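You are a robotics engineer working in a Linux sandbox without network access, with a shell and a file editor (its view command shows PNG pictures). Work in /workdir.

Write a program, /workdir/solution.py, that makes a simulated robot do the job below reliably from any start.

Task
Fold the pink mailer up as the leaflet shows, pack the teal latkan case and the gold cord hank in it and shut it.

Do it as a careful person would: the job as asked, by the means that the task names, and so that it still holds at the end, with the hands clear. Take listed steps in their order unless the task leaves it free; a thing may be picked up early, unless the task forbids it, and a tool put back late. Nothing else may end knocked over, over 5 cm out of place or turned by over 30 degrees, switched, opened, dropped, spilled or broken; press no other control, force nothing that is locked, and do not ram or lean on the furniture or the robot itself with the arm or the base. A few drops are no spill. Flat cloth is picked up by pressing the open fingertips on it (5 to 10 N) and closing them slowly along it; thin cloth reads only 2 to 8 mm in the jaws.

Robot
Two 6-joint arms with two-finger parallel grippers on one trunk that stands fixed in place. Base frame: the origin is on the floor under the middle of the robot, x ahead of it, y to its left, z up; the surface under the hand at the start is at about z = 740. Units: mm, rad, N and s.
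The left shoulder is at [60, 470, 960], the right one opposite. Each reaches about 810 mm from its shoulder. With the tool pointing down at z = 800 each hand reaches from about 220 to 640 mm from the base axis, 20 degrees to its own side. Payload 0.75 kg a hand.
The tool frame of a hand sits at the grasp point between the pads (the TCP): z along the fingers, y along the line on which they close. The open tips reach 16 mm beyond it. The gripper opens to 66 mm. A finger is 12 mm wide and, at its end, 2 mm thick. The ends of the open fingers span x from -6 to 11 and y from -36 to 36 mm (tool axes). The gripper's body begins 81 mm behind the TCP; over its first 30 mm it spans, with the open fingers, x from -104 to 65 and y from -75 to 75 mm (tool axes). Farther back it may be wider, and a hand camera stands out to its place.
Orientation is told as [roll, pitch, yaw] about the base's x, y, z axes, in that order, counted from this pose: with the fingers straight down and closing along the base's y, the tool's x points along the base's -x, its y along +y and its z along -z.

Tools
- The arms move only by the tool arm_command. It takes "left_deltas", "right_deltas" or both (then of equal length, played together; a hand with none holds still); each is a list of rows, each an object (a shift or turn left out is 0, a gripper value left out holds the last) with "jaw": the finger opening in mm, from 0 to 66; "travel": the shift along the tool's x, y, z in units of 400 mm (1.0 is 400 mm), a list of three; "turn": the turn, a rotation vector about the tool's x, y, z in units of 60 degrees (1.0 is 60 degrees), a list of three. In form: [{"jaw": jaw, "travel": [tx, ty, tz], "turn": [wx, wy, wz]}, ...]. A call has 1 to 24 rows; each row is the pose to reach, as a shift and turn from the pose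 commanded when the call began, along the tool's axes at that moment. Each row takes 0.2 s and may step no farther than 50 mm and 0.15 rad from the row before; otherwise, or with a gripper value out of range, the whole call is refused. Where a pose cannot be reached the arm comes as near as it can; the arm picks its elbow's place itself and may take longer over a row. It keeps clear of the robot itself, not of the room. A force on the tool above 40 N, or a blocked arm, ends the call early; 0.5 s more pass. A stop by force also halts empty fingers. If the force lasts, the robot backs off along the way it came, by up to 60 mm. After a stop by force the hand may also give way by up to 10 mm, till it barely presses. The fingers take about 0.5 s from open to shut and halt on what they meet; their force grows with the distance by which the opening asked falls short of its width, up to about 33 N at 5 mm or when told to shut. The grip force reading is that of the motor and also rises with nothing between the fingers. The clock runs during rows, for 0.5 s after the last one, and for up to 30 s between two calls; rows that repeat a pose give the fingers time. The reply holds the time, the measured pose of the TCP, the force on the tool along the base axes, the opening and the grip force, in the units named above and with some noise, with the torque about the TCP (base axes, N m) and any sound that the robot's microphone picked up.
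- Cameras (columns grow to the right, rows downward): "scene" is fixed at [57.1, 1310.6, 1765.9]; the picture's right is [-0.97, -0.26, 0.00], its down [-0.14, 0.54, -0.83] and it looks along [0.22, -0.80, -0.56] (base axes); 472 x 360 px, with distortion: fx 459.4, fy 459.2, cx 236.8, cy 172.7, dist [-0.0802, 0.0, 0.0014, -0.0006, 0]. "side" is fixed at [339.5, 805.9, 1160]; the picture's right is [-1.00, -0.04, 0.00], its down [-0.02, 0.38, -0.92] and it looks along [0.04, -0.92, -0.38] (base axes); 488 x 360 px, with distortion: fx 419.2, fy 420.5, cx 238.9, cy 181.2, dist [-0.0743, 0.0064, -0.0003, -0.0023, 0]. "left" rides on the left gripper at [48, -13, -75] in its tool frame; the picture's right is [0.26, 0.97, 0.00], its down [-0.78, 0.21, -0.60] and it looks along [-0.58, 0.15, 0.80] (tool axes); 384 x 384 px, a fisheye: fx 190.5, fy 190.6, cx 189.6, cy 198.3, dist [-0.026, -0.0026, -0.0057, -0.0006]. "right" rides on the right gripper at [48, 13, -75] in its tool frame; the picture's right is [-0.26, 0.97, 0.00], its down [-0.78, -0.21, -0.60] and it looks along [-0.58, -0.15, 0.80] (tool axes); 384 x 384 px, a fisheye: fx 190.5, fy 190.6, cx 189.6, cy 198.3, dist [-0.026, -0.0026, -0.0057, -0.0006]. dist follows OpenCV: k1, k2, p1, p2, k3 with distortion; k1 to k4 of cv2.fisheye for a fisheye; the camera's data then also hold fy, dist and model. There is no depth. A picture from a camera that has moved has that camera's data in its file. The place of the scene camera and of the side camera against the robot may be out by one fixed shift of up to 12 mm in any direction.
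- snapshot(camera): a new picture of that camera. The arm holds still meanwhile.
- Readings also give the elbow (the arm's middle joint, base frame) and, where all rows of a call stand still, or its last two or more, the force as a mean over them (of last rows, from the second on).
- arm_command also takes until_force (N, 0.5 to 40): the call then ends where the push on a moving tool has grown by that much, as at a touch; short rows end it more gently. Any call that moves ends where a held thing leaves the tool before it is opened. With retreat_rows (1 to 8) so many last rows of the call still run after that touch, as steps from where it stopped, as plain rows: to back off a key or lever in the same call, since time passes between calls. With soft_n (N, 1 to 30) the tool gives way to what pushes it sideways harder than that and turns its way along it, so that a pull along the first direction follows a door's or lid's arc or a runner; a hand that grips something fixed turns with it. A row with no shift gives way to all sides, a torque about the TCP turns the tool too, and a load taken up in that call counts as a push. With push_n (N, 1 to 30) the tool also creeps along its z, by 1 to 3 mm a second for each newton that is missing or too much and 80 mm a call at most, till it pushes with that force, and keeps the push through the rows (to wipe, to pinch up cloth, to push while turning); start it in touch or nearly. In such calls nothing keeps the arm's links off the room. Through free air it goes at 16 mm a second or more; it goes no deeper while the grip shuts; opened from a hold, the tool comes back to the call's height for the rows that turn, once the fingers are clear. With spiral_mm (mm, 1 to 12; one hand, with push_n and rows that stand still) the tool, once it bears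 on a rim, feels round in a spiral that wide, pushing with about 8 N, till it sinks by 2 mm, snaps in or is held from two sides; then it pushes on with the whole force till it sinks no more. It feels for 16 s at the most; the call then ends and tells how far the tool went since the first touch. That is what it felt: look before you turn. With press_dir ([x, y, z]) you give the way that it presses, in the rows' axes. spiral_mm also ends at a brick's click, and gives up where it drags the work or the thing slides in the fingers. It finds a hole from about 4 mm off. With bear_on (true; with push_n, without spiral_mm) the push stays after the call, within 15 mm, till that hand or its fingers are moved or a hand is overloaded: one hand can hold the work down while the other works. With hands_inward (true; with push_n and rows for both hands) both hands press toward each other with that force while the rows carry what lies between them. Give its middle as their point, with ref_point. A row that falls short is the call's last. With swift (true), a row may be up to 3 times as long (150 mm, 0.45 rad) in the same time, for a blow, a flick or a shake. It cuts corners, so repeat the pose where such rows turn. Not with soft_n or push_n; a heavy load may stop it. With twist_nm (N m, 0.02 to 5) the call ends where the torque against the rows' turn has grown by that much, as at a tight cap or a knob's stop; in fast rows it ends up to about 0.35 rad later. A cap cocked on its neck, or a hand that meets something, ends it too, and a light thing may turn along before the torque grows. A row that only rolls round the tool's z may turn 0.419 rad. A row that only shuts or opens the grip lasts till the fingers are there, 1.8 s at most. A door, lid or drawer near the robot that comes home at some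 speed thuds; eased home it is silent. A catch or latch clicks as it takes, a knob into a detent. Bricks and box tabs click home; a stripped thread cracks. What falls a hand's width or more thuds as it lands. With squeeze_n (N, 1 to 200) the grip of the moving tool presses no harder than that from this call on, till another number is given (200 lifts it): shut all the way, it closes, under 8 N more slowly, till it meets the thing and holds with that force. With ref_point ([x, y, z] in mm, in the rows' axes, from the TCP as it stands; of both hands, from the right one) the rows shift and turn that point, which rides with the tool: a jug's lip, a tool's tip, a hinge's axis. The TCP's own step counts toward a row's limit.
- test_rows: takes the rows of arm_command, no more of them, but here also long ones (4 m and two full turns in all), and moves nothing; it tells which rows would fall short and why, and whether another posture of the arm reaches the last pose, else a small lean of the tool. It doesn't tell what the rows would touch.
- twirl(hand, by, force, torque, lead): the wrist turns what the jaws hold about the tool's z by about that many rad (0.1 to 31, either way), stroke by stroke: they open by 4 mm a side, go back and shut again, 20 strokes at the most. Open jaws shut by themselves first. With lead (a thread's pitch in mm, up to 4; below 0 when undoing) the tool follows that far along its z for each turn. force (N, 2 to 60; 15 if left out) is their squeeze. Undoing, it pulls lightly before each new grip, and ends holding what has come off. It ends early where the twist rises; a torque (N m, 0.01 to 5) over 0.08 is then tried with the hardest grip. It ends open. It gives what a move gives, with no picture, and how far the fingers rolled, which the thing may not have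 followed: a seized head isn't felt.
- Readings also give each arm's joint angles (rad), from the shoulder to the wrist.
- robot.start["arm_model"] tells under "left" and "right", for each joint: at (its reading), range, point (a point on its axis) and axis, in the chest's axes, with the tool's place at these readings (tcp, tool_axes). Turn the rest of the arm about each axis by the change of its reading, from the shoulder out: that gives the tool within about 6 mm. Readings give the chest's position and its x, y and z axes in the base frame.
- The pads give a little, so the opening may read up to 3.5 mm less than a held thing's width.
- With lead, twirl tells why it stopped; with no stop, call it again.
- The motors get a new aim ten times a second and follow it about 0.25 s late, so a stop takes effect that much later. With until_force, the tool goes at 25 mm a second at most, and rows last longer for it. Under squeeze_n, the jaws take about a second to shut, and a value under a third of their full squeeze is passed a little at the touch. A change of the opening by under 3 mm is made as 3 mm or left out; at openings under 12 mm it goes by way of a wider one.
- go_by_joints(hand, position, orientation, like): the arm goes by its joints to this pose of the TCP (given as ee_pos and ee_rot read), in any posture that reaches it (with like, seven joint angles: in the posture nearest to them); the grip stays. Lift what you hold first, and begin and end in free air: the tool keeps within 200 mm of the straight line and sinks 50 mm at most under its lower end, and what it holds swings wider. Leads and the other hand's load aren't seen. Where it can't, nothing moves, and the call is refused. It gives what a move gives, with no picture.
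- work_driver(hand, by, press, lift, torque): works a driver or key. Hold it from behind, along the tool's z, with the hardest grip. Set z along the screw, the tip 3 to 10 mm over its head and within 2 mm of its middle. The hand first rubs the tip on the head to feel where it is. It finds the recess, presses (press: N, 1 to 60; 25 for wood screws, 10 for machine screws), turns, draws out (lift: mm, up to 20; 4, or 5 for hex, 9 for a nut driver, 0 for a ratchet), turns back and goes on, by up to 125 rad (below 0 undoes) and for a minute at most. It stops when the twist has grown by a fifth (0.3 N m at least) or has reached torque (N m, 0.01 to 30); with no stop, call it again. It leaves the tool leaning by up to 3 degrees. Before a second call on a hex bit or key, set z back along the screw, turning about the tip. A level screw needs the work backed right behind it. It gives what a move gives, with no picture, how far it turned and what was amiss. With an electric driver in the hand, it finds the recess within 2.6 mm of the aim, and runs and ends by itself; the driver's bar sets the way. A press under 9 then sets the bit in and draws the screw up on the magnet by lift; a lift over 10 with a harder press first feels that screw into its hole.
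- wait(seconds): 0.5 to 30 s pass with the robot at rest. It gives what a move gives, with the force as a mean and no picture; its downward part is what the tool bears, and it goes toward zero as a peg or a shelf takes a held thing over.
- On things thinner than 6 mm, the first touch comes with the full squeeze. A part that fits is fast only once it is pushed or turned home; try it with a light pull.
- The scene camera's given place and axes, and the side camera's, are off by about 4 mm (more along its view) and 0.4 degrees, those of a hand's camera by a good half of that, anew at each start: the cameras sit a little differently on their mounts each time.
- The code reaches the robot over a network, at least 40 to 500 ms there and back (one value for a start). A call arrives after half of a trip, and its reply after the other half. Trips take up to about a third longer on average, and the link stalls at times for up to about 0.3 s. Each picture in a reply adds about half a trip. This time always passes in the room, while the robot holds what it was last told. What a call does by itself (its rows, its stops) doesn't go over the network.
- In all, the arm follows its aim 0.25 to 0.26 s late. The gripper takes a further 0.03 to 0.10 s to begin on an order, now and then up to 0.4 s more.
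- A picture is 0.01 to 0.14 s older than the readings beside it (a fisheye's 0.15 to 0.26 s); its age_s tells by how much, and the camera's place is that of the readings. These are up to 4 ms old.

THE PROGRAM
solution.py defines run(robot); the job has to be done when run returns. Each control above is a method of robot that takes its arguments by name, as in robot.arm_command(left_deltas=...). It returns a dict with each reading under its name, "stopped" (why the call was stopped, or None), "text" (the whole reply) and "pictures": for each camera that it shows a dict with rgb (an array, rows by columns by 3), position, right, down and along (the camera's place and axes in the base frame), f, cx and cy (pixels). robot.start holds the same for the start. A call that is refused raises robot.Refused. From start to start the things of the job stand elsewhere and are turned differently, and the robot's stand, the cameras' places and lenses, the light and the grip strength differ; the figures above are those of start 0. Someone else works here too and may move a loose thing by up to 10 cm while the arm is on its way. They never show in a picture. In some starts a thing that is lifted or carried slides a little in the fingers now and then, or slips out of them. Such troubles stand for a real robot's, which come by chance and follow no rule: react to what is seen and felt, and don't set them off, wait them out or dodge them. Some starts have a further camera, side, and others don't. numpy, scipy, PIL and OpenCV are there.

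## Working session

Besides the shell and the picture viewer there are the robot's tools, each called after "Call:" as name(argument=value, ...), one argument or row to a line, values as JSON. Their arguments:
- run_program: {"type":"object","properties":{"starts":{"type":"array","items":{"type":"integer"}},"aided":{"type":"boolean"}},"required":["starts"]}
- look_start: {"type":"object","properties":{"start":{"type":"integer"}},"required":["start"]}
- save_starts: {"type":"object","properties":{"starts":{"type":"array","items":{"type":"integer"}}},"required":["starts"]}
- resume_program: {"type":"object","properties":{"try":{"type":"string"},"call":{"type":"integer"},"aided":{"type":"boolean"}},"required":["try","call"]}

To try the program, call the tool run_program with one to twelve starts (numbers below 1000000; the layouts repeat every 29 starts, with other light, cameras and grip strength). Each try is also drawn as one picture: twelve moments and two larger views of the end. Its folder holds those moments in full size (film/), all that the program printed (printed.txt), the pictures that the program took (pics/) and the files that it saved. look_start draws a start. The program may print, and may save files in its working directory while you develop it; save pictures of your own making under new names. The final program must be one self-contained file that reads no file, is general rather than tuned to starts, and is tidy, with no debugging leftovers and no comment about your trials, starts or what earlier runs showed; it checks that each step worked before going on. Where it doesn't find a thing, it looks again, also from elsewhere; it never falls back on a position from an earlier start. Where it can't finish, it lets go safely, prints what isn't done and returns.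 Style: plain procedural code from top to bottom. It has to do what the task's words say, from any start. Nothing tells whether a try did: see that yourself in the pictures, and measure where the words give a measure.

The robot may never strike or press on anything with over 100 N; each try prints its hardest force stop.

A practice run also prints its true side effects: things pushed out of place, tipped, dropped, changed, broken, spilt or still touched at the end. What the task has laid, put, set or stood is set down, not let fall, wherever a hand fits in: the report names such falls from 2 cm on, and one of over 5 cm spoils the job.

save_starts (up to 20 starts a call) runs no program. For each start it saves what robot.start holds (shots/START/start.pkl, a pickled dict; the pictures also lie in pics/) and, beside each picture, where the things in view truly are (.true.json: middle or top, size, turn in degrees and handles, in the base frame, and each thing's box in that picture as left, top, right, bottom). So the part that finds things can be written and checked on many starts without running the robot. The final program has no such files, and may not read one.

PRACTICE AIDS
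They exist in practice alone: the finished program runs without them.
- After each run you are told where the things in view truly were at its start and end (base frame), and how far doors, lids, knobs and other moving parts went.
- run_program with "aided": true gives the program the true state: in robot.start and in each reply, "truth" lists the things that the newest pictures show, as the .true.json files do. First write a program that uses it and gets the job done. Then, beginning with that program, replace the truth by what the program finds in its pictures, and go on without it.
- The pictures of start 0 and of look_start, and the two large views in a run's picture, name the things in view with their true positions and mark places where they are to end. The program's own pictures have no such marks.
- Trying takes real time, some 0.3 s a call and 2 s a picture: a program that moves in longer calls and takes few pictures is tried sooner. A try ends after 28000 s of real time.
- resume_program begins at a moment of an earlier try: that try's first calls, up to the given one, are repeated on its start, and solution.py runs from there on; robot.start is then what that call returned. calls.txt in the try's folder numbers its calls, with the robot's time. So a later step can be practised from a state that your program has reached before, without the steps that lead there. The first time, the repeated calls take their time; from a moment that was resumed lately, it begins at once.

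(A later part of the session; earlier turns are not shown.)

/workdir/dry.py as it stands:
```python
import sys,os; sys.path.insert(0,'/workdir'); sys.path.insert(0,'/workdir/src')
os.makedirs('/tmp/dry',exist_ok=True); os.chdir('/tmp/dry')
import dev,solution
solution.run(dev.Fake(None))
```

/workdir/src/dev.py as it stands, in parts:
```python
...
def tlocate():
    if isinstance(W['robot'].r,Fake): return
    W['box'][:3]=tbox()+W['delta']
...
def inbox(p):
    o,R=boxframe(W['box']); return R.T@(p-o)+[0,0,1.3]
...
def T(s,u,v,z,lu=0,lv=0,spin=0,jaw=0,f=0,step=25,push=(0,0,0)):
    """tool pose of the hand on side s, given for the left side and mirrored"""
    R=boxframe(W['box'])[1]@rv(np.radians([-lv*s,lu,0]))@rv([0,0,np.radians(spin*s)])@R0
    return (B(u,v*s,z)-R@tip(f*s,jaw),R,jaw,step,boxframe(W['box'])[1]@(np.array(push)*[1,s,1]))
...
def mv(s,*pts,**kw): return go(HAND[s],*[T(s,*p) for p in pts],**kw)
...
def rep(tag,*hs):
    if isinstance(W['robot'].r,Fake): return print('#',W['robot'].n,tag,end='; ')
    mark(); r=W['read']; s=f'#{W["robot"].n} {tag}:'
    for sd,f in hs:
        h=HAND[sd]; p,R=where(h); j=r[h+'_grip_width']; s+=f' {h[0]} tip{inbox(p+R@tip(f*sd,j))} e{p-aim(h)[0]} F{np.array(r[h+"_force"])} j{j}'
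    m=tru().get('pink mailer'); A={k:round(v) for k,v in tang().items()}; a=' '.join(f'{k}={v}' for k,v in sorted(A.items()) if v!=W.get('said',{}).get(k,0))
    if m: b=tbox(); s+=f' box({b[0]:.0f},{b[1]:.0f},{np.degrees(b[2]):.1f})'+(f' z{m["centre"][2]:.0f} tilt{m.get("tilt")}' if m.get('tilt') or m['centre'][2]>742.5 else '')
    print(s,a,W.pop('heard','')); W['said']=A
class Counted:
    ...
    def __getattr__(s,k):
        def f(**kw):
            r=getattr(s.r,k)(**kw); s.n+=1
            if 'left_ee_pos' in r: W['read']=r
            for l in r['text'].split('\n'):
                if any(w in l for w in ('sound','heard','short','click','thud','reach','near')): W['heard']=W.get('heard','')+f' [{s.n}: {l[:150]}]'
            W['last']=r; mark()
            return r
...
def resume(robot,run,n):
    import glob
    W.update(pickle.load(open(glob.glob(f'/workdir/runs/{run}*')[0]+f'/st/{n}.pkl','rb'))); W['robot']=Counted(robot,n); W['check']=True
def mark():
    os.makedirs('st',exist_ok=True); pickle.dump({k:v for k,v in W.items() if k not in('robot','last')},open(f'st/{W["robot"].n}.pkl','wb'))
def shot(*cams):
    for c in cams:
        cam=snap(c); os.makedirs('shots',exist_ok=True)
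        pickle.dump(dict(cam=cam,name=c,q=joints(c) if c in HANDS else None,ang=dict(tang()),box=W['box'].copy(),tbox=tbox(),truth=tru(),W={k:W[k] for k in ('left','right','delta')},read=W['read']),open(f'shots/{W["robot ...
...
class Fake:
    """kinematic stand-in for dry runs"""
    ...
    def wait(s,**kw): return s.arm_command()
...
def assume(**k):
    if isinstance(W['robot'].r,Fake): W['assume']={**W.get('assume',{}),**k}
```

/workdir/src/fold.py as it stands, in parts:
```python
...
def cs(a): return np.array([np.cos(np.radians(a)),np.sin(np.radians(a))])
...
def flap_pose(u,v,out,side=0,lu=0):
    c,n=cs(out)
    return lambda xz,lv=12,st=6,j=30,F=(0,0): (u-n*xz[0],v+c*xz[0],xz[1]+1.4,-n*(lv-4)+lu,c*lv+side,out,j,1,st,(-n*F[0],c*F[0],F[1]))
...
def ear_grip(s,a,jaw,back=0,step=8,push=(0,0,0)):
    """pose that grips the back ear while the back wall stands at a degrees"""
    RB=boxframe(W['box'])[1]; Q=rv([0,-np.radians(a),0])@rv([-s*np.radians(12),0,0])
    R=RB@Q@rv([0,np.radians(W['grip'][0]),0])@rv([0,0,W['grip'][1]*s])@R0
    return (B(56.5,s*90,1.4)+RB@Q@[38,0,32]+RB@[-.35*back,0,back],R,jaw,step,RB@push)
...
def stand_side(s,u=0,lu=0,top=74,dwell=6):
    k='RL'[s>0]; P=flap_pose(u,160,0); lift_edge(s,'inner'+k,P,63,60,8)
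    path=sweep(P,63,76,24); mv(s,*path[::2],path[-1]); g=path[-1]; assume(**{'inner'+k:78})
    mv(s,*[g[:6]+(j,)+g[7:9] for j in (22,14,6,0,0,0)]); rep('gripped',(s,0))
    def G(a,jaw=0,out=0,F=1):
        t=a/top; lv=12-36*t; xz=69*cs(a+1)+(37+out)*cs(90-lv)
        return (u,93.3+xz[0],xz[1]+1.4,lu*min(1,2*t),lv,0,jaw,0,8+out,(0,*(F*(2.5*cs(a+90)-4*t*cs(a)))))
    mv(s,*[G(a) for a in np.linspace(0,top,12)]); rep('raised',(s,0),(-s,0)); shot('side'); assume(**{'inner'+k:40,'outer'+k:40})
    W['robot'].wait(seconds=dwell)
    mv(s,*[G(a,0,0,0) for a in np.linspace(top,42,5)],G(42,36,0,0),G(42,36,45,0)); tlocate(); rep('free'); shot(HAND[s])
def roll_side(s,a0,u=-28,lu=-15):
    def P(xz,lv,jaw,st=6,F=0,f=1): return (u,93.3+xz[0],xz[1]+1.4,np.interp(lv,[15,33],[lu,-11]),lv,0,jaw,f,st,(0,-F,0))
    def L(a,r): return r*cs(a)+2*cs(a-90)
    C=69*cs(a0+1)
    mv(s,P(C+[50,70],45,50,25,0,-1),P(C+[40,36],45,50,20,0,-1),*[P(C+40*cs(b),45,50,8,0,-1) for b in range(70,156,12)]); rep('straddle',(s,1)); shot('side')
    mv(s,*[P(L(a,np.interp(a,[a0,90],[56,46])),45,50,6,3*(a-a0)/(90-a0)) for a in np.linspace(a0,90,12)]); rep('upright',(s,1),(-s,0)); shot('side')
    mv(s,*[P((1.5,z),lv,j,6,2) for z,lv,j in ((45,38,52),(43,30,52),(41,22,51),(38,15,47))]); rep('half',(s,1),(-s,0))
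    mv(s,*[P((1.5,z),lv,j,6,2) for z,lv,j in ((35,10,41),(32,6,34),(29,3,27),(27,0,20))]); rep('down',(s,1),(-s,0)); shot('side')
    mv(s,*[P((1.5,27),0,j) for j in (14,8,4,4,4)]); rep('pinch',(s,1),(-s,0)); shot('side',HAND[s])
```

Call:
resume_program(
  try="036_start18",
  call=187,
  aided=true,
)

```text
start 18: the program ran to its end; ended at 690 s after 24 calls; force stops 0; side effects: order box right back ear is still touched; order box left side is still touched; order box left inner is still touched; order box flap is still touched; picture: runs/038_start18/film.png
truly, at the start (base frame, mm): pink mailer middle [314.0, 49.0, 741.0], turned -91.0 degrees; teal latkan case middle [396.0, 345.0, 749.0], turned 25.0 degrees; pink mailer inside top [318.0, 49.0, 743.0], turned -91.0 degrees; gold cord hank middle [410.0, -287.0, 748.0], turned -156.0 degrees; pink mailer left back ear middle [404.0, 162.0, 741.0], turned to 0.0 degrees (shut 90.0, open 0.0); pink mailer left outer wall middle [317.0, 174.0, 741.0], turned to -0.0 degrees (shut 90.0, open 0.0); pink mailer left wall top middle [318.0, 209.0, 741.0], turned to 0.0 degrees (shut 90.0, open 0.0); pink mailer left inner wall middle [319.0, 243.0, 741.0], turned to 0.0 degrees (shut 90.0, open 0.0); pink mailer left lid wing middle [492.0, 150.0, 741.0], turned to 0.0 degrees (shut 90.0, open 0.0); pink mailer back wall middle [402.0, 47.0, 741.0], turned to -0.0 degrees (shut 90.0, open 0.0); pink mailer left front ear middle [231.0, 166.0, 741.0], turned to -0.0 degrees (shut 90.0, open 0.0); pink mailer lid middle [489.0, 45.0, 741.0], turned to -0.0 degrees (shut 90.0, open 0.0); pink mailer right outer wall middle [311.0, -76.0, 741.0], turned to -0.0 degrees (shut 90.0,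 open 0.0); pink mailer right wall top middle [310.0, -111.0, 741.0], turned to 0.0 degrees (shut 90.0, open 0.0); pink mailer right front ear middle [225.0, -64.0, 741.0], turned to -0.0 degrees (shut 90.0, open 0.0); pink mailer right inner wall middle [309.0, -145.0, 741.0], turned to 0.0 degrees (shut 90.0, open 0.0)
truly, at the end (base frame, mm): pink mailer middle [361.0, 4.0, 741.0], turned -95.0 degrees; teal latkan case middle [396.0, 345.0, 749.0], turned 25.0 degrees; pink mailer inside top [365.0, 3.0, 743.0], turned -95.0 degrees; gold cord hank middle [410.0, -287.0, 748.0], turned -156.0 degrees; pink mailer right back ear middle [386.0, -95.0, 773.0], turned to 75.4 degrees (shut 90.0, open 0.0); pink mailer left wall top middle [368.0, 93.0, 804.0], turned to 93.9 degrees (shut 90.0, open 0.0); pink mailer left inner wall middle [368.0, 90.0, 773.0], turned to 86.5 degrees (shut 90.0, open 0.0); pink mailer left outer wall middle [368.0, 96.0, 773.0], turned to 90.4 degrees (shut 90.0, open 0.0); pink mailer left front ear middle [335.0, 96.0, 773.0], turned to 90.0 degrees (shut 90.0, open 0.0); pink mailer left back ear middle [401.0, 91.0, 773.0], turned to 90.0 degrees (shut 90.0, open 0.0); pink mailer right outer wall middle [351.0, -121.0, 742.0], turned to 0.6 degrees (shut 90.0, open 0.0); pink mailer right front ear middle [321.0, -80.0, 773.0], turned to 96.9 degrees (shut 90.0, open 0.0); pink mailer right wall top middle [348.0, -156.0, 742.0], turned to 0.1 degrees (shut 90.0, open 0.0); pink mailer right lid wing middle [416.0, -106.0, 860.0], turned to 0.0 degrees (shut 90.0, open 0.0); pink mailer front wall middle [303.0, 8.0, 773.0], turned to 87.9 degrees (shut 90.0, open 0.0); pink mailer back wall middle [418.0, -1.0, 773.0], turned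 to 87.5 degrees (shut 90.0, open 0.0)
truly, parts that move: pink mailer left back ear turns from 90 (shut) to 0 (open) degrees: 0 at the start, 0 to 90 on the way, 90 at the end; pink mailer left outer wall turns from 90 (shut) to 0 (open) degrees: -0 at the start, -0 to 90.4 on the way, 90.4 at the end; pink mailer left wall top turns from 90 (shut) to 0 (open) degrees: 0 at the start, 0 to 93.9 on the way, 93.9 at the end; pink mailer left inner wall turns from 90 (shut) to 0 (open) degrees: 0 at the start, 0 to 108.4 on the way, 86.5 at the end; pink mailer left lid wing turns from 90 (shut) to 0 (open) degrees: 0 at the start, 0 to 0 on the way, 0 at the end; pink mailer back wall turns from 90 (shut) to 0 (open) degrees: -0 at the start, -0 to 87.5 on the way, 87.5 at the end; pink mailer left front ear turns from 90 (shut) to 0 (open) degrees: -0 at the start, -0 to 90 on the way, 90 at the end; pink mailer lid turns from 90 (shut) to 0 (open) degrees: -0 at the start, -0 to -0 on the way, -0 at the end
#189 lean-12: l tip[-19.7  92.9  42. ] e[0.4 2.6 1.3] F[-3.9 -2.5 17.3] j9.0 box(358,2,-3.0) innerL=104 topL=76 
   grip 24.0 {'outerL': 90.3, 'topL': 76.1, 'innerL': 104.2}
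#191 lean-17: l tip[-19.9  93.   40.6] e[0.1 2.8 0.2] F[-4.5  0.3 19.8] j10.2 box(358,2,-3.0) innerL=101 topL=79 
   grip 27.8 {'outerL': 90.4, 'topL': 78.9, 'innerL': 101.4}

   near at #192 of 1 rows: {'hands rail': (6, 0)}
#193 lean-22: l tip[-20.   93.5  40.6] e[0.  3.2 0.3] F[-4.1  1.  19.2] j12.3 box(358,2,-3.0) topL=80  [192: heard: click, click]
   grip 29.9 {'outerL': 90.4, 'topL': 79.7, 'innerL': 100.6}

   near at #194 of 11 rows: {'hands rail': (11, 0)}
#195 open: l tip[-19.5  94.1  40.6] e[0.8 4.  3.7] F[ 2.7 -5.4 -2.7] j24.0 box(360,2,-4.0) back=87 bearR=77 innerL=102 topL=77 
   grip 0.5 {'outerL': 89.7, 'topL': 77.0, 'innerL': 102.2}
#197 clamp: l tip[-18.5  92.7  43.7] e[1.7 3.6 6.8] F[-1.   2.2 -0.1] j16.5 box(360,4,-4.0) bearR=76 
   grip 27.9 {'outerL': 89.6, 'topL': 77.1, 'innerL': 102.1}
#199 lean10: l tip[-18.2  93.4  41.9] e[1.9 3.  6.4] F[-6.7  8.6 20.6] j13.5 box(361,4,-5.0) bearR=75 innerL=96 topL=84 
   grip 18.0 {'outerL': 89.6, 'topL': 84.0, 'innerL': 96.4}
#201 lean5: l tip[-17.6  94.2  40.9] e[2.4 3.8 5.6] F[-8.2  4.6 23.7] j11.1 box(361,4,-5.0) innerL=89 topL=92 
   grip 29.9 {'outerL': 89.6, 'topL': 91.6, 'innerL': 88.8}
#203 lean-2: l tip[-17.8  94.5  39.6] e[2.3 4.  4.5] F[-6.   4.3 23.4] j9.0 box(361,4,-5.0) innerL=88 topL=93 
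   grip 30.1 {'outerL': 89.6, 'topL': 93.0, 'innerL': 87.5}
#205 lean-9: l tip[-17.1  93.9  39.9] e[2.8 3.5 5.1] F[-6.3  4.2 23.1] j8.7 box(361,4,-5.0) front=88 innerL=87 
   grip 30.0 {'outerL': 90.4, 'topL': 93.3, 'innerL': 87.2}
#207 lean-16: l tip[-16.3  95.6  38.6] e[3.7 5.1 4. ] F[-5.8  7.1 22.9] j10.2 box(360,4,-4.6) back=88 topL=94 
   grip 29.8 {'outerL': 90.4, 'topL': 93.8, 'innerL': 86.6}

   near at #208 of 2 rows: {'hands rail': (6, 1)}
#209 lean-22: l tip[-16.2  96.   38. ] e[3.7 5.4 3.7] F[-5.3  8.9 23.1] j13.2 box(360,4,-4.6) innerL=86 
   grip 30.5 {'outerL': 90.4, 'topL': 93.9, 'innerL': 86.5}
```

```bash
cd /workdir
cat reach.py; python3 - <<'E'
import sys; sys.path.insert(0,'/workdir/src')
from fold import *
resume(Fake(None),'029',156)
W['box'][:3]=[365,0,0]
for lu in (-10,-15,-20,-25):
    o=[]
    q=W['left']['q']
    for lv in (-25,-12,0,10,20,30,40,50,60):
        p,R=T(1,-20,93,38,lu,lv)[:2]; q,e=ik(W['left'],p,R,q); o.append(f'{lv}:{q[3]:.1f}/{q[4]:.2f}/{q[5]:.1f}')
    print(lu,*o)
E
```

```text
import sys,os; sys.path.insert(0,'/workdir/src'); os.makedirs('/tmp/dry',exist_ok=True); os.chdir('/tmp/dry')
from fold import *
resume(Fake(None),'027',142)
def Q(s,*p,box=None):
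    if box is not None: W['box'][:3]=box
    h=HAND[s]; a=W[h]; q=a['q'].copy(); sp=p[5]
    for t in np.linspace(0,1,10): P=T(s,p[0],p[1],p[2],p[3]*t,p[4]*t,sp*t,*p[6:]); q,e=ik(a,P[0],P[1],q)
    return np.round(q,2).tolist(),round(e,3)
if __name__=='__main__':
  print(W['left']['rng'],W['box'])
  for y in (0,-60):
    for lv in (45,35,20,0):
      for lu,sp in ((-10,-179),(0,-179),(-15,0)): print(y,lv,lu,sp,Q(1,-5,93+lv*.7,45,lu,lv,sp,50,-1 if sp else 1,box=[370,y,0]))
-10 -25:-0.4/1.42/1.2 -12:-0.3/1.11/1.2 0:-0.2/0.83/1.1 10:-0.1/0.59/1.0 20:0.2/0.38/0.7 30:1.0/0.26/-0.1 40:1.8/0.37/-0.9 50:2.1/0.60/-1.3 60:2.2/0.84/-1.4
-15 -25:-0.4/1.37/1.3 -12:-0.4/1.06/1.3 0:-0.3/0.77/1.2 10:-0.2/0.52/1.2 20:0.0/0.28/0.9 30:1.2/0.15/-0.3 40:2.1/0.34/-1.3 50:2.3/0.60/-1.5 60:2.4/0.86/-1.6
-20 -25:-0.5/1.32/1.3 -12:-0.5/1.02/1.4 0:-0.5/0.72/1.4 10:-0.4/0.47/1.4 20:-0.4/0.21/1.3 30:-0.9/-0.07/1.8 40:-0.6/-0.34/1.5 50:-0.6/-0.62/1.4 60:-0.6/-0.90/1.4
-25 -25:-0.6/1.29/1.4 -12:-0.6/0.99/1.5 0:-0.6/0.70/1.6 10:-0.7/0.45/1.6 20:-1.0/0.20/1.9 30:-2.9/0.14/3.8 40:-3.4/0.40/4.3 50:-3.5/0.67/4.4 60:-3.6/0.95/4.4
```

```bash
cd /workdir && python3 - <<'E'
s=open('src/dev.py').read()
s=s.replace("            W['last']=r; mark()","            W['clicks']=W.get('clicks',0)+sum(l.count('click') for l in r['text'].split('\\n') if l.startswith('heard'))\n            W['last']=r; mark()")
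open('src/dev.py','w').write(s)
s=open('src/fold.py').read()
s=s[:s.index("def roll_side")]
s=s.replace("P=flap_pose(u,160,0); lift_edge","P=flap_pose(u,160,0,0,lu); lift_edge").replace("lu*min(1,2*t),lv","lu,lv")
s+='''def wall_pose(v,z,lv,jaw,F=(0,0),f=1,st=6): return (-30,93.3+v,z,np.interp(lv,[5,20],[-12,-8]),lv,0,jaw,f,st,(0,*F))
def roll_side(s,a0):
    P=wall_pose; C=69*cs(a0+1)+[0,1.4]
    mv(s,P(*C+[50,70],45,50,f=-1,st=25),P(*C+[40,36],45,50,f=-1,st=20),*[P(*C+40*cs(b),45,50,f=-1,st=8) for b in range(70,156,12)]); rep('straddle',(s,1))
    mv(s,*[P(*np.interp(a,[a0,90],[56,46])*cs(a)+2*cs(a-90),45,50,(-3*(a-a0)/(90-a0),0)) for a in np.linspace(a0,90,12)]); rep('upright',(s,1))
    mv(s,*[P(-1,z,lv,j,(-f,-F)) for z,lv,j,f,F in ((44,50,44,3,0),(40,54,34,3,0),(35,56,30,3,10))]); rep('touch',(s,1))
def press_top(s,dwell=10):
    P=wall_pose
    mv(s,*[P(-1,34,lv,j,(-6,-F)) for lv,j,F in ((53,26,20),(50,22,28),(45,19,30))]); rep('press',(s,1))
    mv(s,P(-1,34,40,16,(-6,-30))); W['robot'].wait(seconds=dwell); rep('pressed',(s,1))
    mv(s,*[P(-1,z,lv,j,(-2,-F)) for z,lv,j,F in ((36,40,28,10),(38,36,32,0),(39,28,28,0),(40,20,23,0),(40,14,19,0))]); rep('rolled',(s,1))
def click_side(s):
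    P=wall_pose; n=W.get('clicks',0)
    mv(s,*[P(-2,40,14,j,f=0) for j in (10,0,0,0)]); rep('clamp',(s,0))
    for lv,F in ((9,12),(4,18),(-2,20),(-9,22),(-16,22),(-22,22)):
        mv(s,P(-1,39,lv,0,(5*(lv<6),-F),0)); rep(f'lean{lv}',(s,0))
        if W.get('clicks',0)>n: break
    else: W['robot'].wait(seconds=8); rep('dwell',(s,0))
    return W.get('clicks',0)>n
def hold_wall(s,push=18):
    P=wall_pose
    mv(s,P(-2,42,0,0,f=0),P(-2,42,0,20,f=0),P(-2,42,0,20,f=0),P(-2,42,12,20,f=0)); mv(s,*[P(-2,42,12,j,f=0) for j in (10,0,0)],P(-2,41,8,0,(0,-push),0)); rep('holds wall',(s,0))
'''
open('src/fold.py','w').write(s)
E
cat > solution.py <<'E'
import sys; sys.path.insert(0,'/workdir/src')
from fold import *
def run(robot):
    resume(robot,'029',145)
    roll_side(1,40); assume(outerL=90,topL=80,innerL=90); press_top(1)
    if not click_side(1): return
    hold_wall(1); tlocate()
    go('right',ear_grip(-1,92,30)); go('right',ear_grip(-1,92,30,70,25)); rep('let go')
    mv(-1,(-20,190,130,0,15,-179,0)); mv(-1,(-20,190,130,0,15,-90,0),(-30,200,130,-12,15,0,0)); tlocate()
    stand_side(-1,-30,-12)
    roll_side(-1,40); assume(outerR=90,topR=80,innerR=90); press_top(-1); click_side(-1); shot('side')
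E
python3 dry.py | grep -E "near|Error"
```

```text
   near at #148 of 13 rows: {'l fing-innerL': (-8, 10)}
   near at #149 of 5 rows: {'l fing-innerL': (-7, 4)}
   near at #160 of 2 rows: {'hands rail': (6, 1)}
```

```bash
cd /workdir && sed -i "s/    return W.get('clicks',0)>n$/    return W.get('clicks',0)>n or isinstance(W['robot'].r,Fake)/" src/fold.py && python3 dry.py 2>&1 | grep -E "near|Error" | cut -c1-220
```

```text
   near at #148 of 13 rows: {'l fing-innerL': (-8, 10)}
   near at #149 of 5 rows: {'l fing-innerL': (-7, 4)}
   near at #160 of 2 rows: {'hands rail': (6, 1)}
   near at #164 of 2 rows: {'r fing-fearR': (-3, 1)}
   near at #169 of 12 rows: {'r q4': (0.19, 7)}
   near at #170 of 18 rows: {'r q4': (0.22, 0)}
   near at #171 of 10 rows: {'r q4': (0.23, 9)}
   near at #173 of 18 rows: {'r q4': (0.23, 2)}
   near at #182 of 13 rows: {'r fing-innerR': (-7, 12)}
   near at #183 of 5 rows: {'r fing-innerR': (-6, 0)}
   near at #187 of 12 rows: {'r q4': (0.27, 6)}
```

```bash
cd /workdir && python3 - <<'E'
s=open('src/fold.py').read()
s=s.replace("P=flap_pose(u,160,0,0,lu); lift_edge","P=flap_pose(u,160,0,0,lu/4); lift_edge").replace("1.4,lu,lv,0,jaw,0,8+out","1.4,lu*min(1,.25+1.5*t),lv,0,jaw,0,8+out")
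open('src/fold.py','w').write(s)
E
python3 dry.py 2>&1 | grep -E "near|Error" | cut -c1-220
```

```text
   near at #148 of 13 rows: {'l fing-innerL': (-8, 10)}
   near at #149 of 5 rows: {'l fing-innerL': (-7, 4)}
   near at #160 of 2 rows: {'hands rail': (6, 1)}
   near at #164 of 2 rows: {'r fing-fearR': (-3, 1)}
   near at #182 of 13 rows: {'r fing-innerR': (-7, 12)}
   near at #183 of 5 rows: {'r fing-innerR': (-6, 0)}
   near at #187 of 12 rows: {'r q4': (0.27, 6)}
```

Call:
resume_program(
  try="029_start18",
  call=145,
  aided=true,
)

```text
start 18: the program ran to its end; ended at 610 s after 17 calls; force stops 0; side effects: order box right back ear is still touched; order box left side is still touched; order box left inner is still touched; picture: runs/039_start18/film.png
truly, at the start (base frame, mm): pink mailer middle [314.0, 49.0, 741.0], turned -91.0 degrees; teal latkan case middle [396.0, 345.0, 749.0], turned 25.0 degrees; pink mailer inside top [318.0, 49.0, 743.0], turned -91.0 degrees; gold cord hank middle [410.0, -287.0, 748.0], turned -156.0 degrees; pink mailer left back ear middle [404.0, 162.0, 741.0], turned to 0.0 degrees (shut 90.0, open 0.0); pink mailer left outer wall middle [317.0, 174.0, 741.0], turned to -0.0 degrees (shut 90.0, open 0.0); pink mailer left wall top middle [318.0, 209.0, 741.0], turned to 0.0 degrees (shut 90.0, open 0.0); pink mailer left inner wall middle [319.0, 243.0, 741.0], turned to 0.0 degrees (shut 90.0, open 0.0); pink mailer left lid wing middle [492.0, 150.0, 741.0], turned to 0.0 degrees (shut 90.0, open 0.0); pink mailer back wall middle [402.0, 47.0, 741.0], turned to -0.0 degrees (shut 90.0, open 0.0); pink mailer left front ear middle [231.0, 166.0, 741.0], turned to -0.0 degrees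 (shut 90.0, open 0.0); pink mailer lid middle [489.0, 45.0, 741.0], turned to -0.0 degrees (shut 90.0, open 0.0); pink mailer right outer wall middle [311.0, -76.0, 741.0], turned to -0.0 degrees (shut 90.0, open 0.0); pink mailer right wall top middle [310.0, -111.0, 741.0], turned to 0.0 degrees (shut 90.0, open 0.0); pink mailer right front ear middle [225.0, -64.0, 741.0], turned to -0.0 degrees (shut 90.0, open 0.0); pink mailer right inner wall middle [309.0, -145.0, 741.0], turned to 0.0 degrees (shut 90.0, open 0.0)
truly, at the end (base frame, mm): pink mailer middle [358.0, -1.0, 741.0], turned -92.0 degrees; teal latkan case middle [396.0, 345.0, 749.0], turned 25.0 degrees; pink mailer inside top [362.0, -1.0, 743.0], turned -92.0 degrees; gold cord hank middle [410.0, -287.0, 748.0], turned -156.0 degrees; pink mailer right back ear middle [389.0, -97.0, 773.0], turned to 78.6 degrees (shut 90.0, open 0.0); pink mailer left wall top middle [361.0, 89.0, 806.0], turned to 60.7 degrees (shut 90.0, open 0.0); pink mailer left inner wall middle [361.0, 86.0, 777.0], turned to 118.9 degrees (shut 90.0, open 0.0); pink mailer left front ear middle [325.0, 90.0, 775.0], turned to 90.0 degrees (shut 90.0, open 0.0); pink mailer left outer wall middle [361.0, 92.0, 773.0], turned to 90.4 degrees (shut 90.0, open 0.0); pink mailer right outer wall middle [354.0, -126.0, 742.0], turned to 0.2 degrees (shut 90.0, open 0.0); pink mailer left back ear middle [395.0, 88.0, 774.0], turned to 90.0 degrees (shut 90.0, open 0.0); pink mailer right front ear middle [319.0, -85.0, 775.0], turned to 99.5 degrees (shut 90.0, open 0.0); pink mailer right wall top middle [353.0, -160.0, 742.0], turned to 0.1 degrees (shut 90.0, open 0.0); pink mailer right lid wing middle [421.0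, -108.0, 859.0], turned to 0.0 degrees (shut 90.0, open 0.0); pink mailer front wall middle [297.0, 1.0, 772.0], turned to 81.8 degrees (shut 90.0, open 0.0); pink mailer back wall middle [417.0, -3.0, 773.0], turned to 85.5 degrees (shut 90.0, open 0.0)
truly, parts that move: pink mailer left back ear turns from 90 (shut) to 0 (open) degrees: 0 at the start, 0 to 109.7 on the way, 90 at the end; pink mailer left outer wall turns from 90 (shut) to 0 (open) degrees: -0 at the start, -0 to 91.6 on the way, 90.4 at the end; pink mailer left wall top turns from 90 (shut) to 0 (open) degrees: 0 at the start, -0.6 to 60.8 on the way, 60.7 at the end; pink mailer left inner wall turns from 90 (shut) to 0 (open) degrees: 0 at the start, 0 to 132.6 on the way, 118.9 at the end; pink mailer left lid wing turns from 90 (shut) to 0 (open) degrees: 0 at the start, 0 to 0 on the way, 0 at the end; pink mailer back wall turns from 90 (shut) to 0 (open) degrees: -0 at the start, -0 to 86.1 on the way, 85.5 at the end; pink mailer left front ear turns from 90 (shut) to 0 (open) degrees: -0 at the start, -0 to 104 on the way, 90 at the end; pink mailer lid turns from 90 (shut) to 0 (open) degrees: -0 at the start, -0.8 to -0 on the way, -0.8 at the end
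#147 straddle: l tip[-24.9 144.2  31.9] e[ 2.1 -0.8  3. ] F[-4.9  3.8  5.4] j50.1 box(366,-4,-4.0) fearR=100 lid=-1 outerL=79 

   near at #148 of 13 rows: {'l fing-innerL': (-5, 12)}
#148 upright: l tip[-28.7  93.9  47.8] e[ 1.1 -1.4  1.9] F[-3.   7.2  4.3] j50.1 box(365,-4,-3.0) back=85 bearL=105 innerL=54 outerL=91 topL=13 
#149 touch: l tip[-29.8  90.7  37.3] e[ 0.1 -1.9  3.1] F[ 1.4 -2.2 12.1] j32.1 box(359,-8,0.0) bearL=103 bearR=82 innerL=102 outerL=88 topL=16 
#150 press: l tip[-29.6  86.6  45.7] e[ 0.  -6.4 12.9] F[-3.7  5.1 29.8] j22.8 box(359,-8,0.0) bearL=110 fearL=104 innerL=109 outerL=92 topL=13 
#152 pressed: l tip[-29.2  88.   43.8] e[ 0.4 -5.2 10.8] F[-2.1  3.4 24.3] j19.2 box(359,-8,0.0) back=86 bearL=92 fearL=90 innerL=133 outerL=90 topL=14 
STOPPED stopped in row 12 (left hand): the held thing left the tool; the commanded pose is now the measured one
#154 rolled: l tip[-28.8  86.9  43.7] e[ 0.9 -5.3  3.8] F[-1.9  2.6 -0.1] j19.5 box(361,-8,0.0) bearL=91 innerL=132 topL=17 
#155 clamp: l tip[-27.2  87.5  47. ] e[ 2.6 -3.5  6.9] F[ 3.7 -6.1 -4.4] j12.6 box(359,-1,-2.0) bearL=90 bearR=79 innerL=128 topL=37 
#156 lean9: l tip[-27.8  88.9  45. ] e[ 2.  -3.1  5.9] F[-0.2 -0.6  8.6] j10.2 box(359,-1,-2.0) innerL=125 topL=48 
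#157 lean4: l tip[-27.5  89.8  43.8] e[ 2.3 -2.3  4.8] F[ 1.2 -3.8 14. ] j8.7 box(359,-1,-2.0) innerL=123 topL=55 
#158 lean-2: l tip[-27.3  90.2  43.8] e[ 2.4 -1.9  4.8] F[ 0.7 -3.4 13. ] j8.1 box(358,-0,-2.0) front=82 innerL=120 topL=60 
#159 lean-9: l tip[-26.8  91.   42.9] e[ 3.  -1.1  3.9] F[ 1.2 -2.5 15. ] j9.3 box(358,-0,-2.0) innerL=119 
#160 lean-16: l tip[-26.9  91.5  42.7] e[ 2.9 -0.6  3.7] F[ 1.2  0.3 14.8] j11.7 box(358,-0,-1.8) bearR=78 topL=61 

   near at #161 of 2 rows: {'hands rail': (6, 1)}
#161 lean-22: l tip[-25.8  92.6  42. ] e[4.1 0.3 3. ] F[-1.9  1.9 14.9] j14.7 box(358,-0,-1.8)  
#162 dwell: l tip[-26.3  91.9  42.1] e[ 3.6 -0.4  3.2] F[-0.2  2.4 16.4] j15.0 box(358,-1,-1.9) bearR=79
```

```bash
cd /workdir
cat > solution.py <<'E'
import sys; sys.path.insert(0,'/workdir/src')
from fold import *
def run(robot):
    resume(robot,'039',162); s=1; P=wall_pose
    mv(s,P(-2,42,-10,0,f=0),P(-2,44,0,17,f=0),P(-2,47,8,19,f=0),P(-2,47,8,19,f=0)); rep('open',(s,0))
    mv(s,*[P(-2,47,8,j,f=0) for j in (10,0,0,0)]); rep('clamp',(s,0)); F=24
    for lv in (5,0,-5,-10,-15,-20,-25):
        mv(s,P(-1,47,lv,0,(4,-F),0)); rep(f'lean{lv} F{F:.0f}',(s,0)); F=min(F+8,F+.8*(31-W['read']['left_force'][2]))
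        if W.get('clicks',0): break
E
python3 dry.py 2>&1 | grep -E "near|Error" | cut -c1-220
```

```text
   near at #163 of 9 rows: {'hands rail': (11, 0)}
   near at #170 of 2 rows: {'hands rail': (10, 1)}
   near at #171 of 2 rows: {'hands rail': (2, 1)}
```

Call:
resume_program(
  try="039_start18",
  call=162,
  aided=true,
)

```text
start 18: the program ran to its end; ended at 624 s after 9 calls; force stops 0; side effects: order box right back ear is still touched; order box left side is still touched; order box left inner is still touched; picture: runs/040_start18/film.png
truly, at the start (base frame, mm): pink mailer middle [314.0, 49.0, 741.0], turned -91.0 degrees; teal latkan case middle [396.0, 345.0, 749.0], turned 25.0 degrees; pink mailer inside top [318.0, 49.0, 743.0], turned -91.0 degrees; gold cord hank middle [410.0, -287.0, 748.0], turned -156.0 degrees; pink mailer left back ear middle [404.0, 162.0, 741.0], turned to 0.0 degrees (shut 90.0, open 0.0); pink mailer left outer wall middle [317.0, 174.0, 741.0], turned to -0.0 degrees (shut 90.0, open 0.0); pink mailer left wall top middle [318.0, 209.0, 741.0], turned to 0.0 degrees (shut 90.0, open 0.0); pink mailer left inner wall middle [319.0, 243.0, 741.0], turned to 0.0 degrees (shut 90.0, open 0.0); pink mailer left lid wing middle [492.0, 150.0, 741.0], turned to 0.0 degrees (shut 90.0, open 0.0); pink mailer back wall middle [402.0, 47.0, 741.0], turned to -0.0 degrees (shut 90.0, open 0.0); pink mailer left front ear middle [231.0, 166.0, 741.0], turned to -0.0 degrees (shut 90.0, open 0.0); pink mailer lid middle [489.0, 45.0, 741.0], turned to -0.0 degrees (shut 90.0, open 0.0); pink mailer right outer wall middle [311.0, -76.0, 741.0], turned to -0.0 degrees (shut 90.0, open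 0.0); pink mailer right wall top middle [310.0, -111.0, 741.0], turned to 0.0 degrees (shut 90.0, open 0.0); pink mailer right front ear middle [225.0, -64.0, 741.0], turned to -0.0 degrees (shut 90.0, open 0.0); pink mailer right inner wall middle [309.0, -145.0, 741.0], turned to 0.0 degrees (shut 90.0, open 0.0)
truly, at the end (base frame, mm): pink mailer middle [360.0, 0.0, 742.0], turned -93.0 degrees; teal latkan case middle [396.0, 345.0, 749.0], turned 25.0 degrees; pink mailer inside top [364.0, 0.0, 743.0], turned -93.0 degrees; gold cord hank middle [410.0, -287.0, 748.0], turned -156.0 degrees; pink mailer right back ear middle [390.0, -96.0, 774.0], turned to 77.5 degrees (shut 90.0, open 0.0); pink mailer left wall top middle [364.0, 90.0, 806.0], turned to 61.0 degrees (shut 90.0, open 0.0); pink mailer left front ear middle [328.0, 92.0, 775.0], turned to 90.0 degrees (shut 90.0, open 0.0); pink mailer left inner wall middle [364.0, 87.0, 777.0], turned to 118.7 degrees (shut 90.0, open 0.0); pink mailer left outer wall middle [364.0, 93.0, 773.0], turned to 90.4 degrees (shut 90.0, open 0.0); pink mailer right outer wall middle [353.0, -124.0, 742.0], turned to 0.6 degrees (shut 90.0, open 0.0); pink mailer left back ear middle [398.0, 89.0, 774.0], turned to 90.0 degrees (shut 90.0, open 0.0); pink mailer right front ear middle [319.0, -83.0, 775.0], turned to 99.5 degrees (shut 90.0, open 0.0); pink mailer right wall top middle [352.0, -159.0, 743.0], turned to 0.1 degrees (shut 90.0, open 0.0); pink mailer right lid wing middle [422.0, -108.0, 860.0], turned to 0.0 degrees (shut 90.0, open 0.0); pink mailer front wall middle [299.0, 3.0, 773.0], turned to 81.9 degrees (shut 90.0, open 0.0); pink mailer back wall middle [419.0, -2.0, 773.0], turned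 to 85.0 degrees (shut 90.0, open 0.0)
truly, parts that move: pink mailer left back ear turns from 90 (shut) to 0 (open) degrees: 0 at the start, 0 to 109.7 on the way, 90 at the end; pink mailer left outer wall turns from 90 (shut) to 0 (open) degrees: -0 at the start, -0 to 91.6 on the way, 90.4 at the end; pink mailer left wall top turns from 90 (shut) to 0 (open) degrees: 0 at the start, 0 to 61 on the way, 61 at the end; pink mailer left inner wall turns from 90 (shut) to 0 (open) degrees: 0 at the start, 0 to 132.6 on the way, 118.7 at the end; pink mailer left lid wing turns from 90 (shut) to 0 (open) degrees: 0 at the start, 0 to 0 on the way, 0 at the end; pink mailer back wall turns from 90 (shut) to 0 (open) degrees: -0 at the start, -0 to 86 on the way, 85 at the end; pink mailer left front ear turns from 90 (shut) to 0 (open) degrees: -0 at the start, -0 to 104 on the way, 90 at the end; pink mailer lid turns from 90 (shut) to 0 (open) degrees: -0 at the start, -0.8 to -0 on the way, -0.8 at the end

   near at #163 of 9 rows: {'hands rail': (11, 0)}
#163 open: l tip[-29.5  87.6  53. ] e[ 0.3 -3.4  6. ] F[ 2.7 -5.9 -1.4] j18.0 box(361,-1,-3.0) back=85 fearL=89 innerL=105 outerL=88 outerR=1 topL=44 
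#164 clamp: l tip[-28.   88.4  53.4] e[ 1.8 -2.6  6.3] F[ 3.5 -5.6  0.3] j9.3 box(361,-2,-3.0) fearL=90 innerL=123 outerL=90 topL=50 
#165 lean5 F24: l tip[-29.7  90.3  52.3] e[ 0.1 -1.9  5.3] F[ 1.3 -4.1 17.6] j8.4 box(360,0,-3.0) innerL=122 topL=54 
#166 lean0 F32: l tip[-28.9  90.9  51.8] e[ 0.9 -1.2  4.8] F[-0.1 -2.3 22. ] j7.8 box(360,0,-3.1) innerL=121 topL=59 
#167 lean-5 F39: l tip[-28.4  91.8  51.1] e[ 1.5 -0.3  4.1] F[ 2.  -2.7 25.5] j8.4 box(360,0,-3.1) innerL=119 topL=60 
#168 lean-10 F44: l tip[-28.7  91.8  50.8] e[ 1.2 -0.3  3.8] F[ 0.1 -2.1 29. ] j9.3 box(360,0,-3.1) topL=61 
#169 lean-15 F45: l tip[-28.6  91.6  50.4] e[ 1.2 -0.5  3.5] F[ 2.  -2.  28.9] j10.5 box(360,0,-2.8)  

   near at #170 of 1 rows: {'hands rail': (10, 0)}
#170 lean-20 F47: l tip[-28.2  92.7  50.1] e[1.7 0.6 3.2] F[ 1.5 -1.2 30.6] j12.0 box(360,0,-2.7)  

   near at #171 of 1 rows: {'hands rail': (2, 0)}
#171 lean-25 F47: l tip[-28.2  92.9  49.4] e[1.7 0.8 2.4] F[ 0.9  1.6 32.4] j13.8 box(360,0,-2.7)
```

```bash
cd /workdir
cat > /tmp/t.py <<'E'
import sys; sys.path.insert(0,'/workdir/src')
from fold import *
resume(Fake(None),'039',162)
for y in (0,):
  W['box'][:3]=[365,y,0]; q=W['left']['q']
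  for u,z,lu,lv,sp,j in ((-28,42,-12,0,0,12),(-26,42,-16,-4,-15,26),(-22,42,-20,-8,-35,42),(-18,42,-25,-12,-55,56),(-16,42,-30,-15,-70,60),(-16,42,-30,-16,-80,60),(-16,42,-30,-16,-85,60),(-16,42,-30,-16,-90,60)):
    P=T(1,u,85.4+5*np.sin(np.radians(sp)),z,lu,lv,sp,j,-1); q,e=ik(W['left'],P[0],P[1],q); p,R=P[:2]
    f=lambda x,y,z:inbox(p+R@[x,y,z])
    print(sp,'far',f(-2.5,j/2,17),f(7.5,j/2,17),'near+x',f(7.5,-j/2,17),f(17.45,-j/2-5,-29),'bump',f(32,-j/2-6,-45),'nearback',f(0,-j/2-22,-29),'d405',f(-104,0,-110),q.round(2))
E
python3 /tmp/t.py
```

```text
0 far [-23.1  97.4  43. ] [-32.9  97.4  41. ] near+x [-32.9  85.4  41. ] [-52.2  80.4  83.9] bump [-69.7  79.4  96.5] nearback [-35.1  63.4  87.5] d405 [ 49.8  91.4 188.4] [ 1.   0.6  1.7 -0.2  0.8  1.2]
-15 far [-15.1 107.8  46.8] [-24.4 110.4  44.3] near+x [-30.7  85.4  40.8] [-53.8  80.1  81.7] bump [-72.   82.   93.3] nearback [-41.6  59.1  83.7] d405 [ 41.3  59.4 192. ] [ 1.1  0.6  1.7 -0.4  0.9  1. ]
-35 far [  3.7 113.1  55.9] [ -4.1 119.   53.9] near+x [-25.9  85.5  41. ] [-52.   81.1  80.2] bump [-69.4  86.6  91.9] nearback [-47.1  57.2  78.5] d405 [ 29.1  19.4 188. ] [ 1.1  0.6  1.6 -0.5  0.9  0.7]
-55 far [ 24.9 106.5  68.1] [ 19.4 114.8  67.3] near+x [-20.8  85.4  41.6] [-49.2  81.8  79.3] bump [-64.7  90.1  91.9] nearback [-51.7  58.4  72.8] d405 [  8.1 -17.7 175.3] [ 1.1  0.7  1.5 -0.6  1.   0.5]
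-70 far [33.3 92.1 74.6] [ 29.7 101.4  75.3] near+x [-17.8  85.4  42.3] [-48.1  81.9  78.5] bump [-62.   91.2  92.2] nearback [-55.3  61.1  68.1] d405 [-16.8 -41.8 157.6] [ 1.1  0.7  1.5 -0.7  1.1  0.3]
-80 far [35.6 81.5 73. ] [33.4 91.1 74.8] near+x [-17.1  85.3  42.9] [-46.2  82.2  80.1] bump [-58.1  91.9  95.3] nearback [-56.7  63.8  68. ] d405 [-29.9 -52.3 144.8] [ 1.1  0.7  1.4 -0.7  1.1  0.1]
-85 far [36.2 76.4 71.8] [34.7 86.  74. ] near+x [-16.7  85.2  43.1] [-45.2  82.7  80.8] bump [-56.1  92.5  96.8] nearback [-57.2  65.6  68.3] d405 [-37.4 -55.3 139.4] [ 1.1  0.7  1.4 -0.7  1.1 -0. ]
-90 far [36.4 71.3 70.3] [35.7 81.  72.9] near+x [-16.4  85.2  43.3] [-44.1  83.   81.6] bump [-53.9  92.9  98.2] nearback [-57.6  67.5  68.6] d405 [-45.1 -57.6 134.1] [ 1.1  0.7  1.4 -0.7  1.1 -0.1]
```

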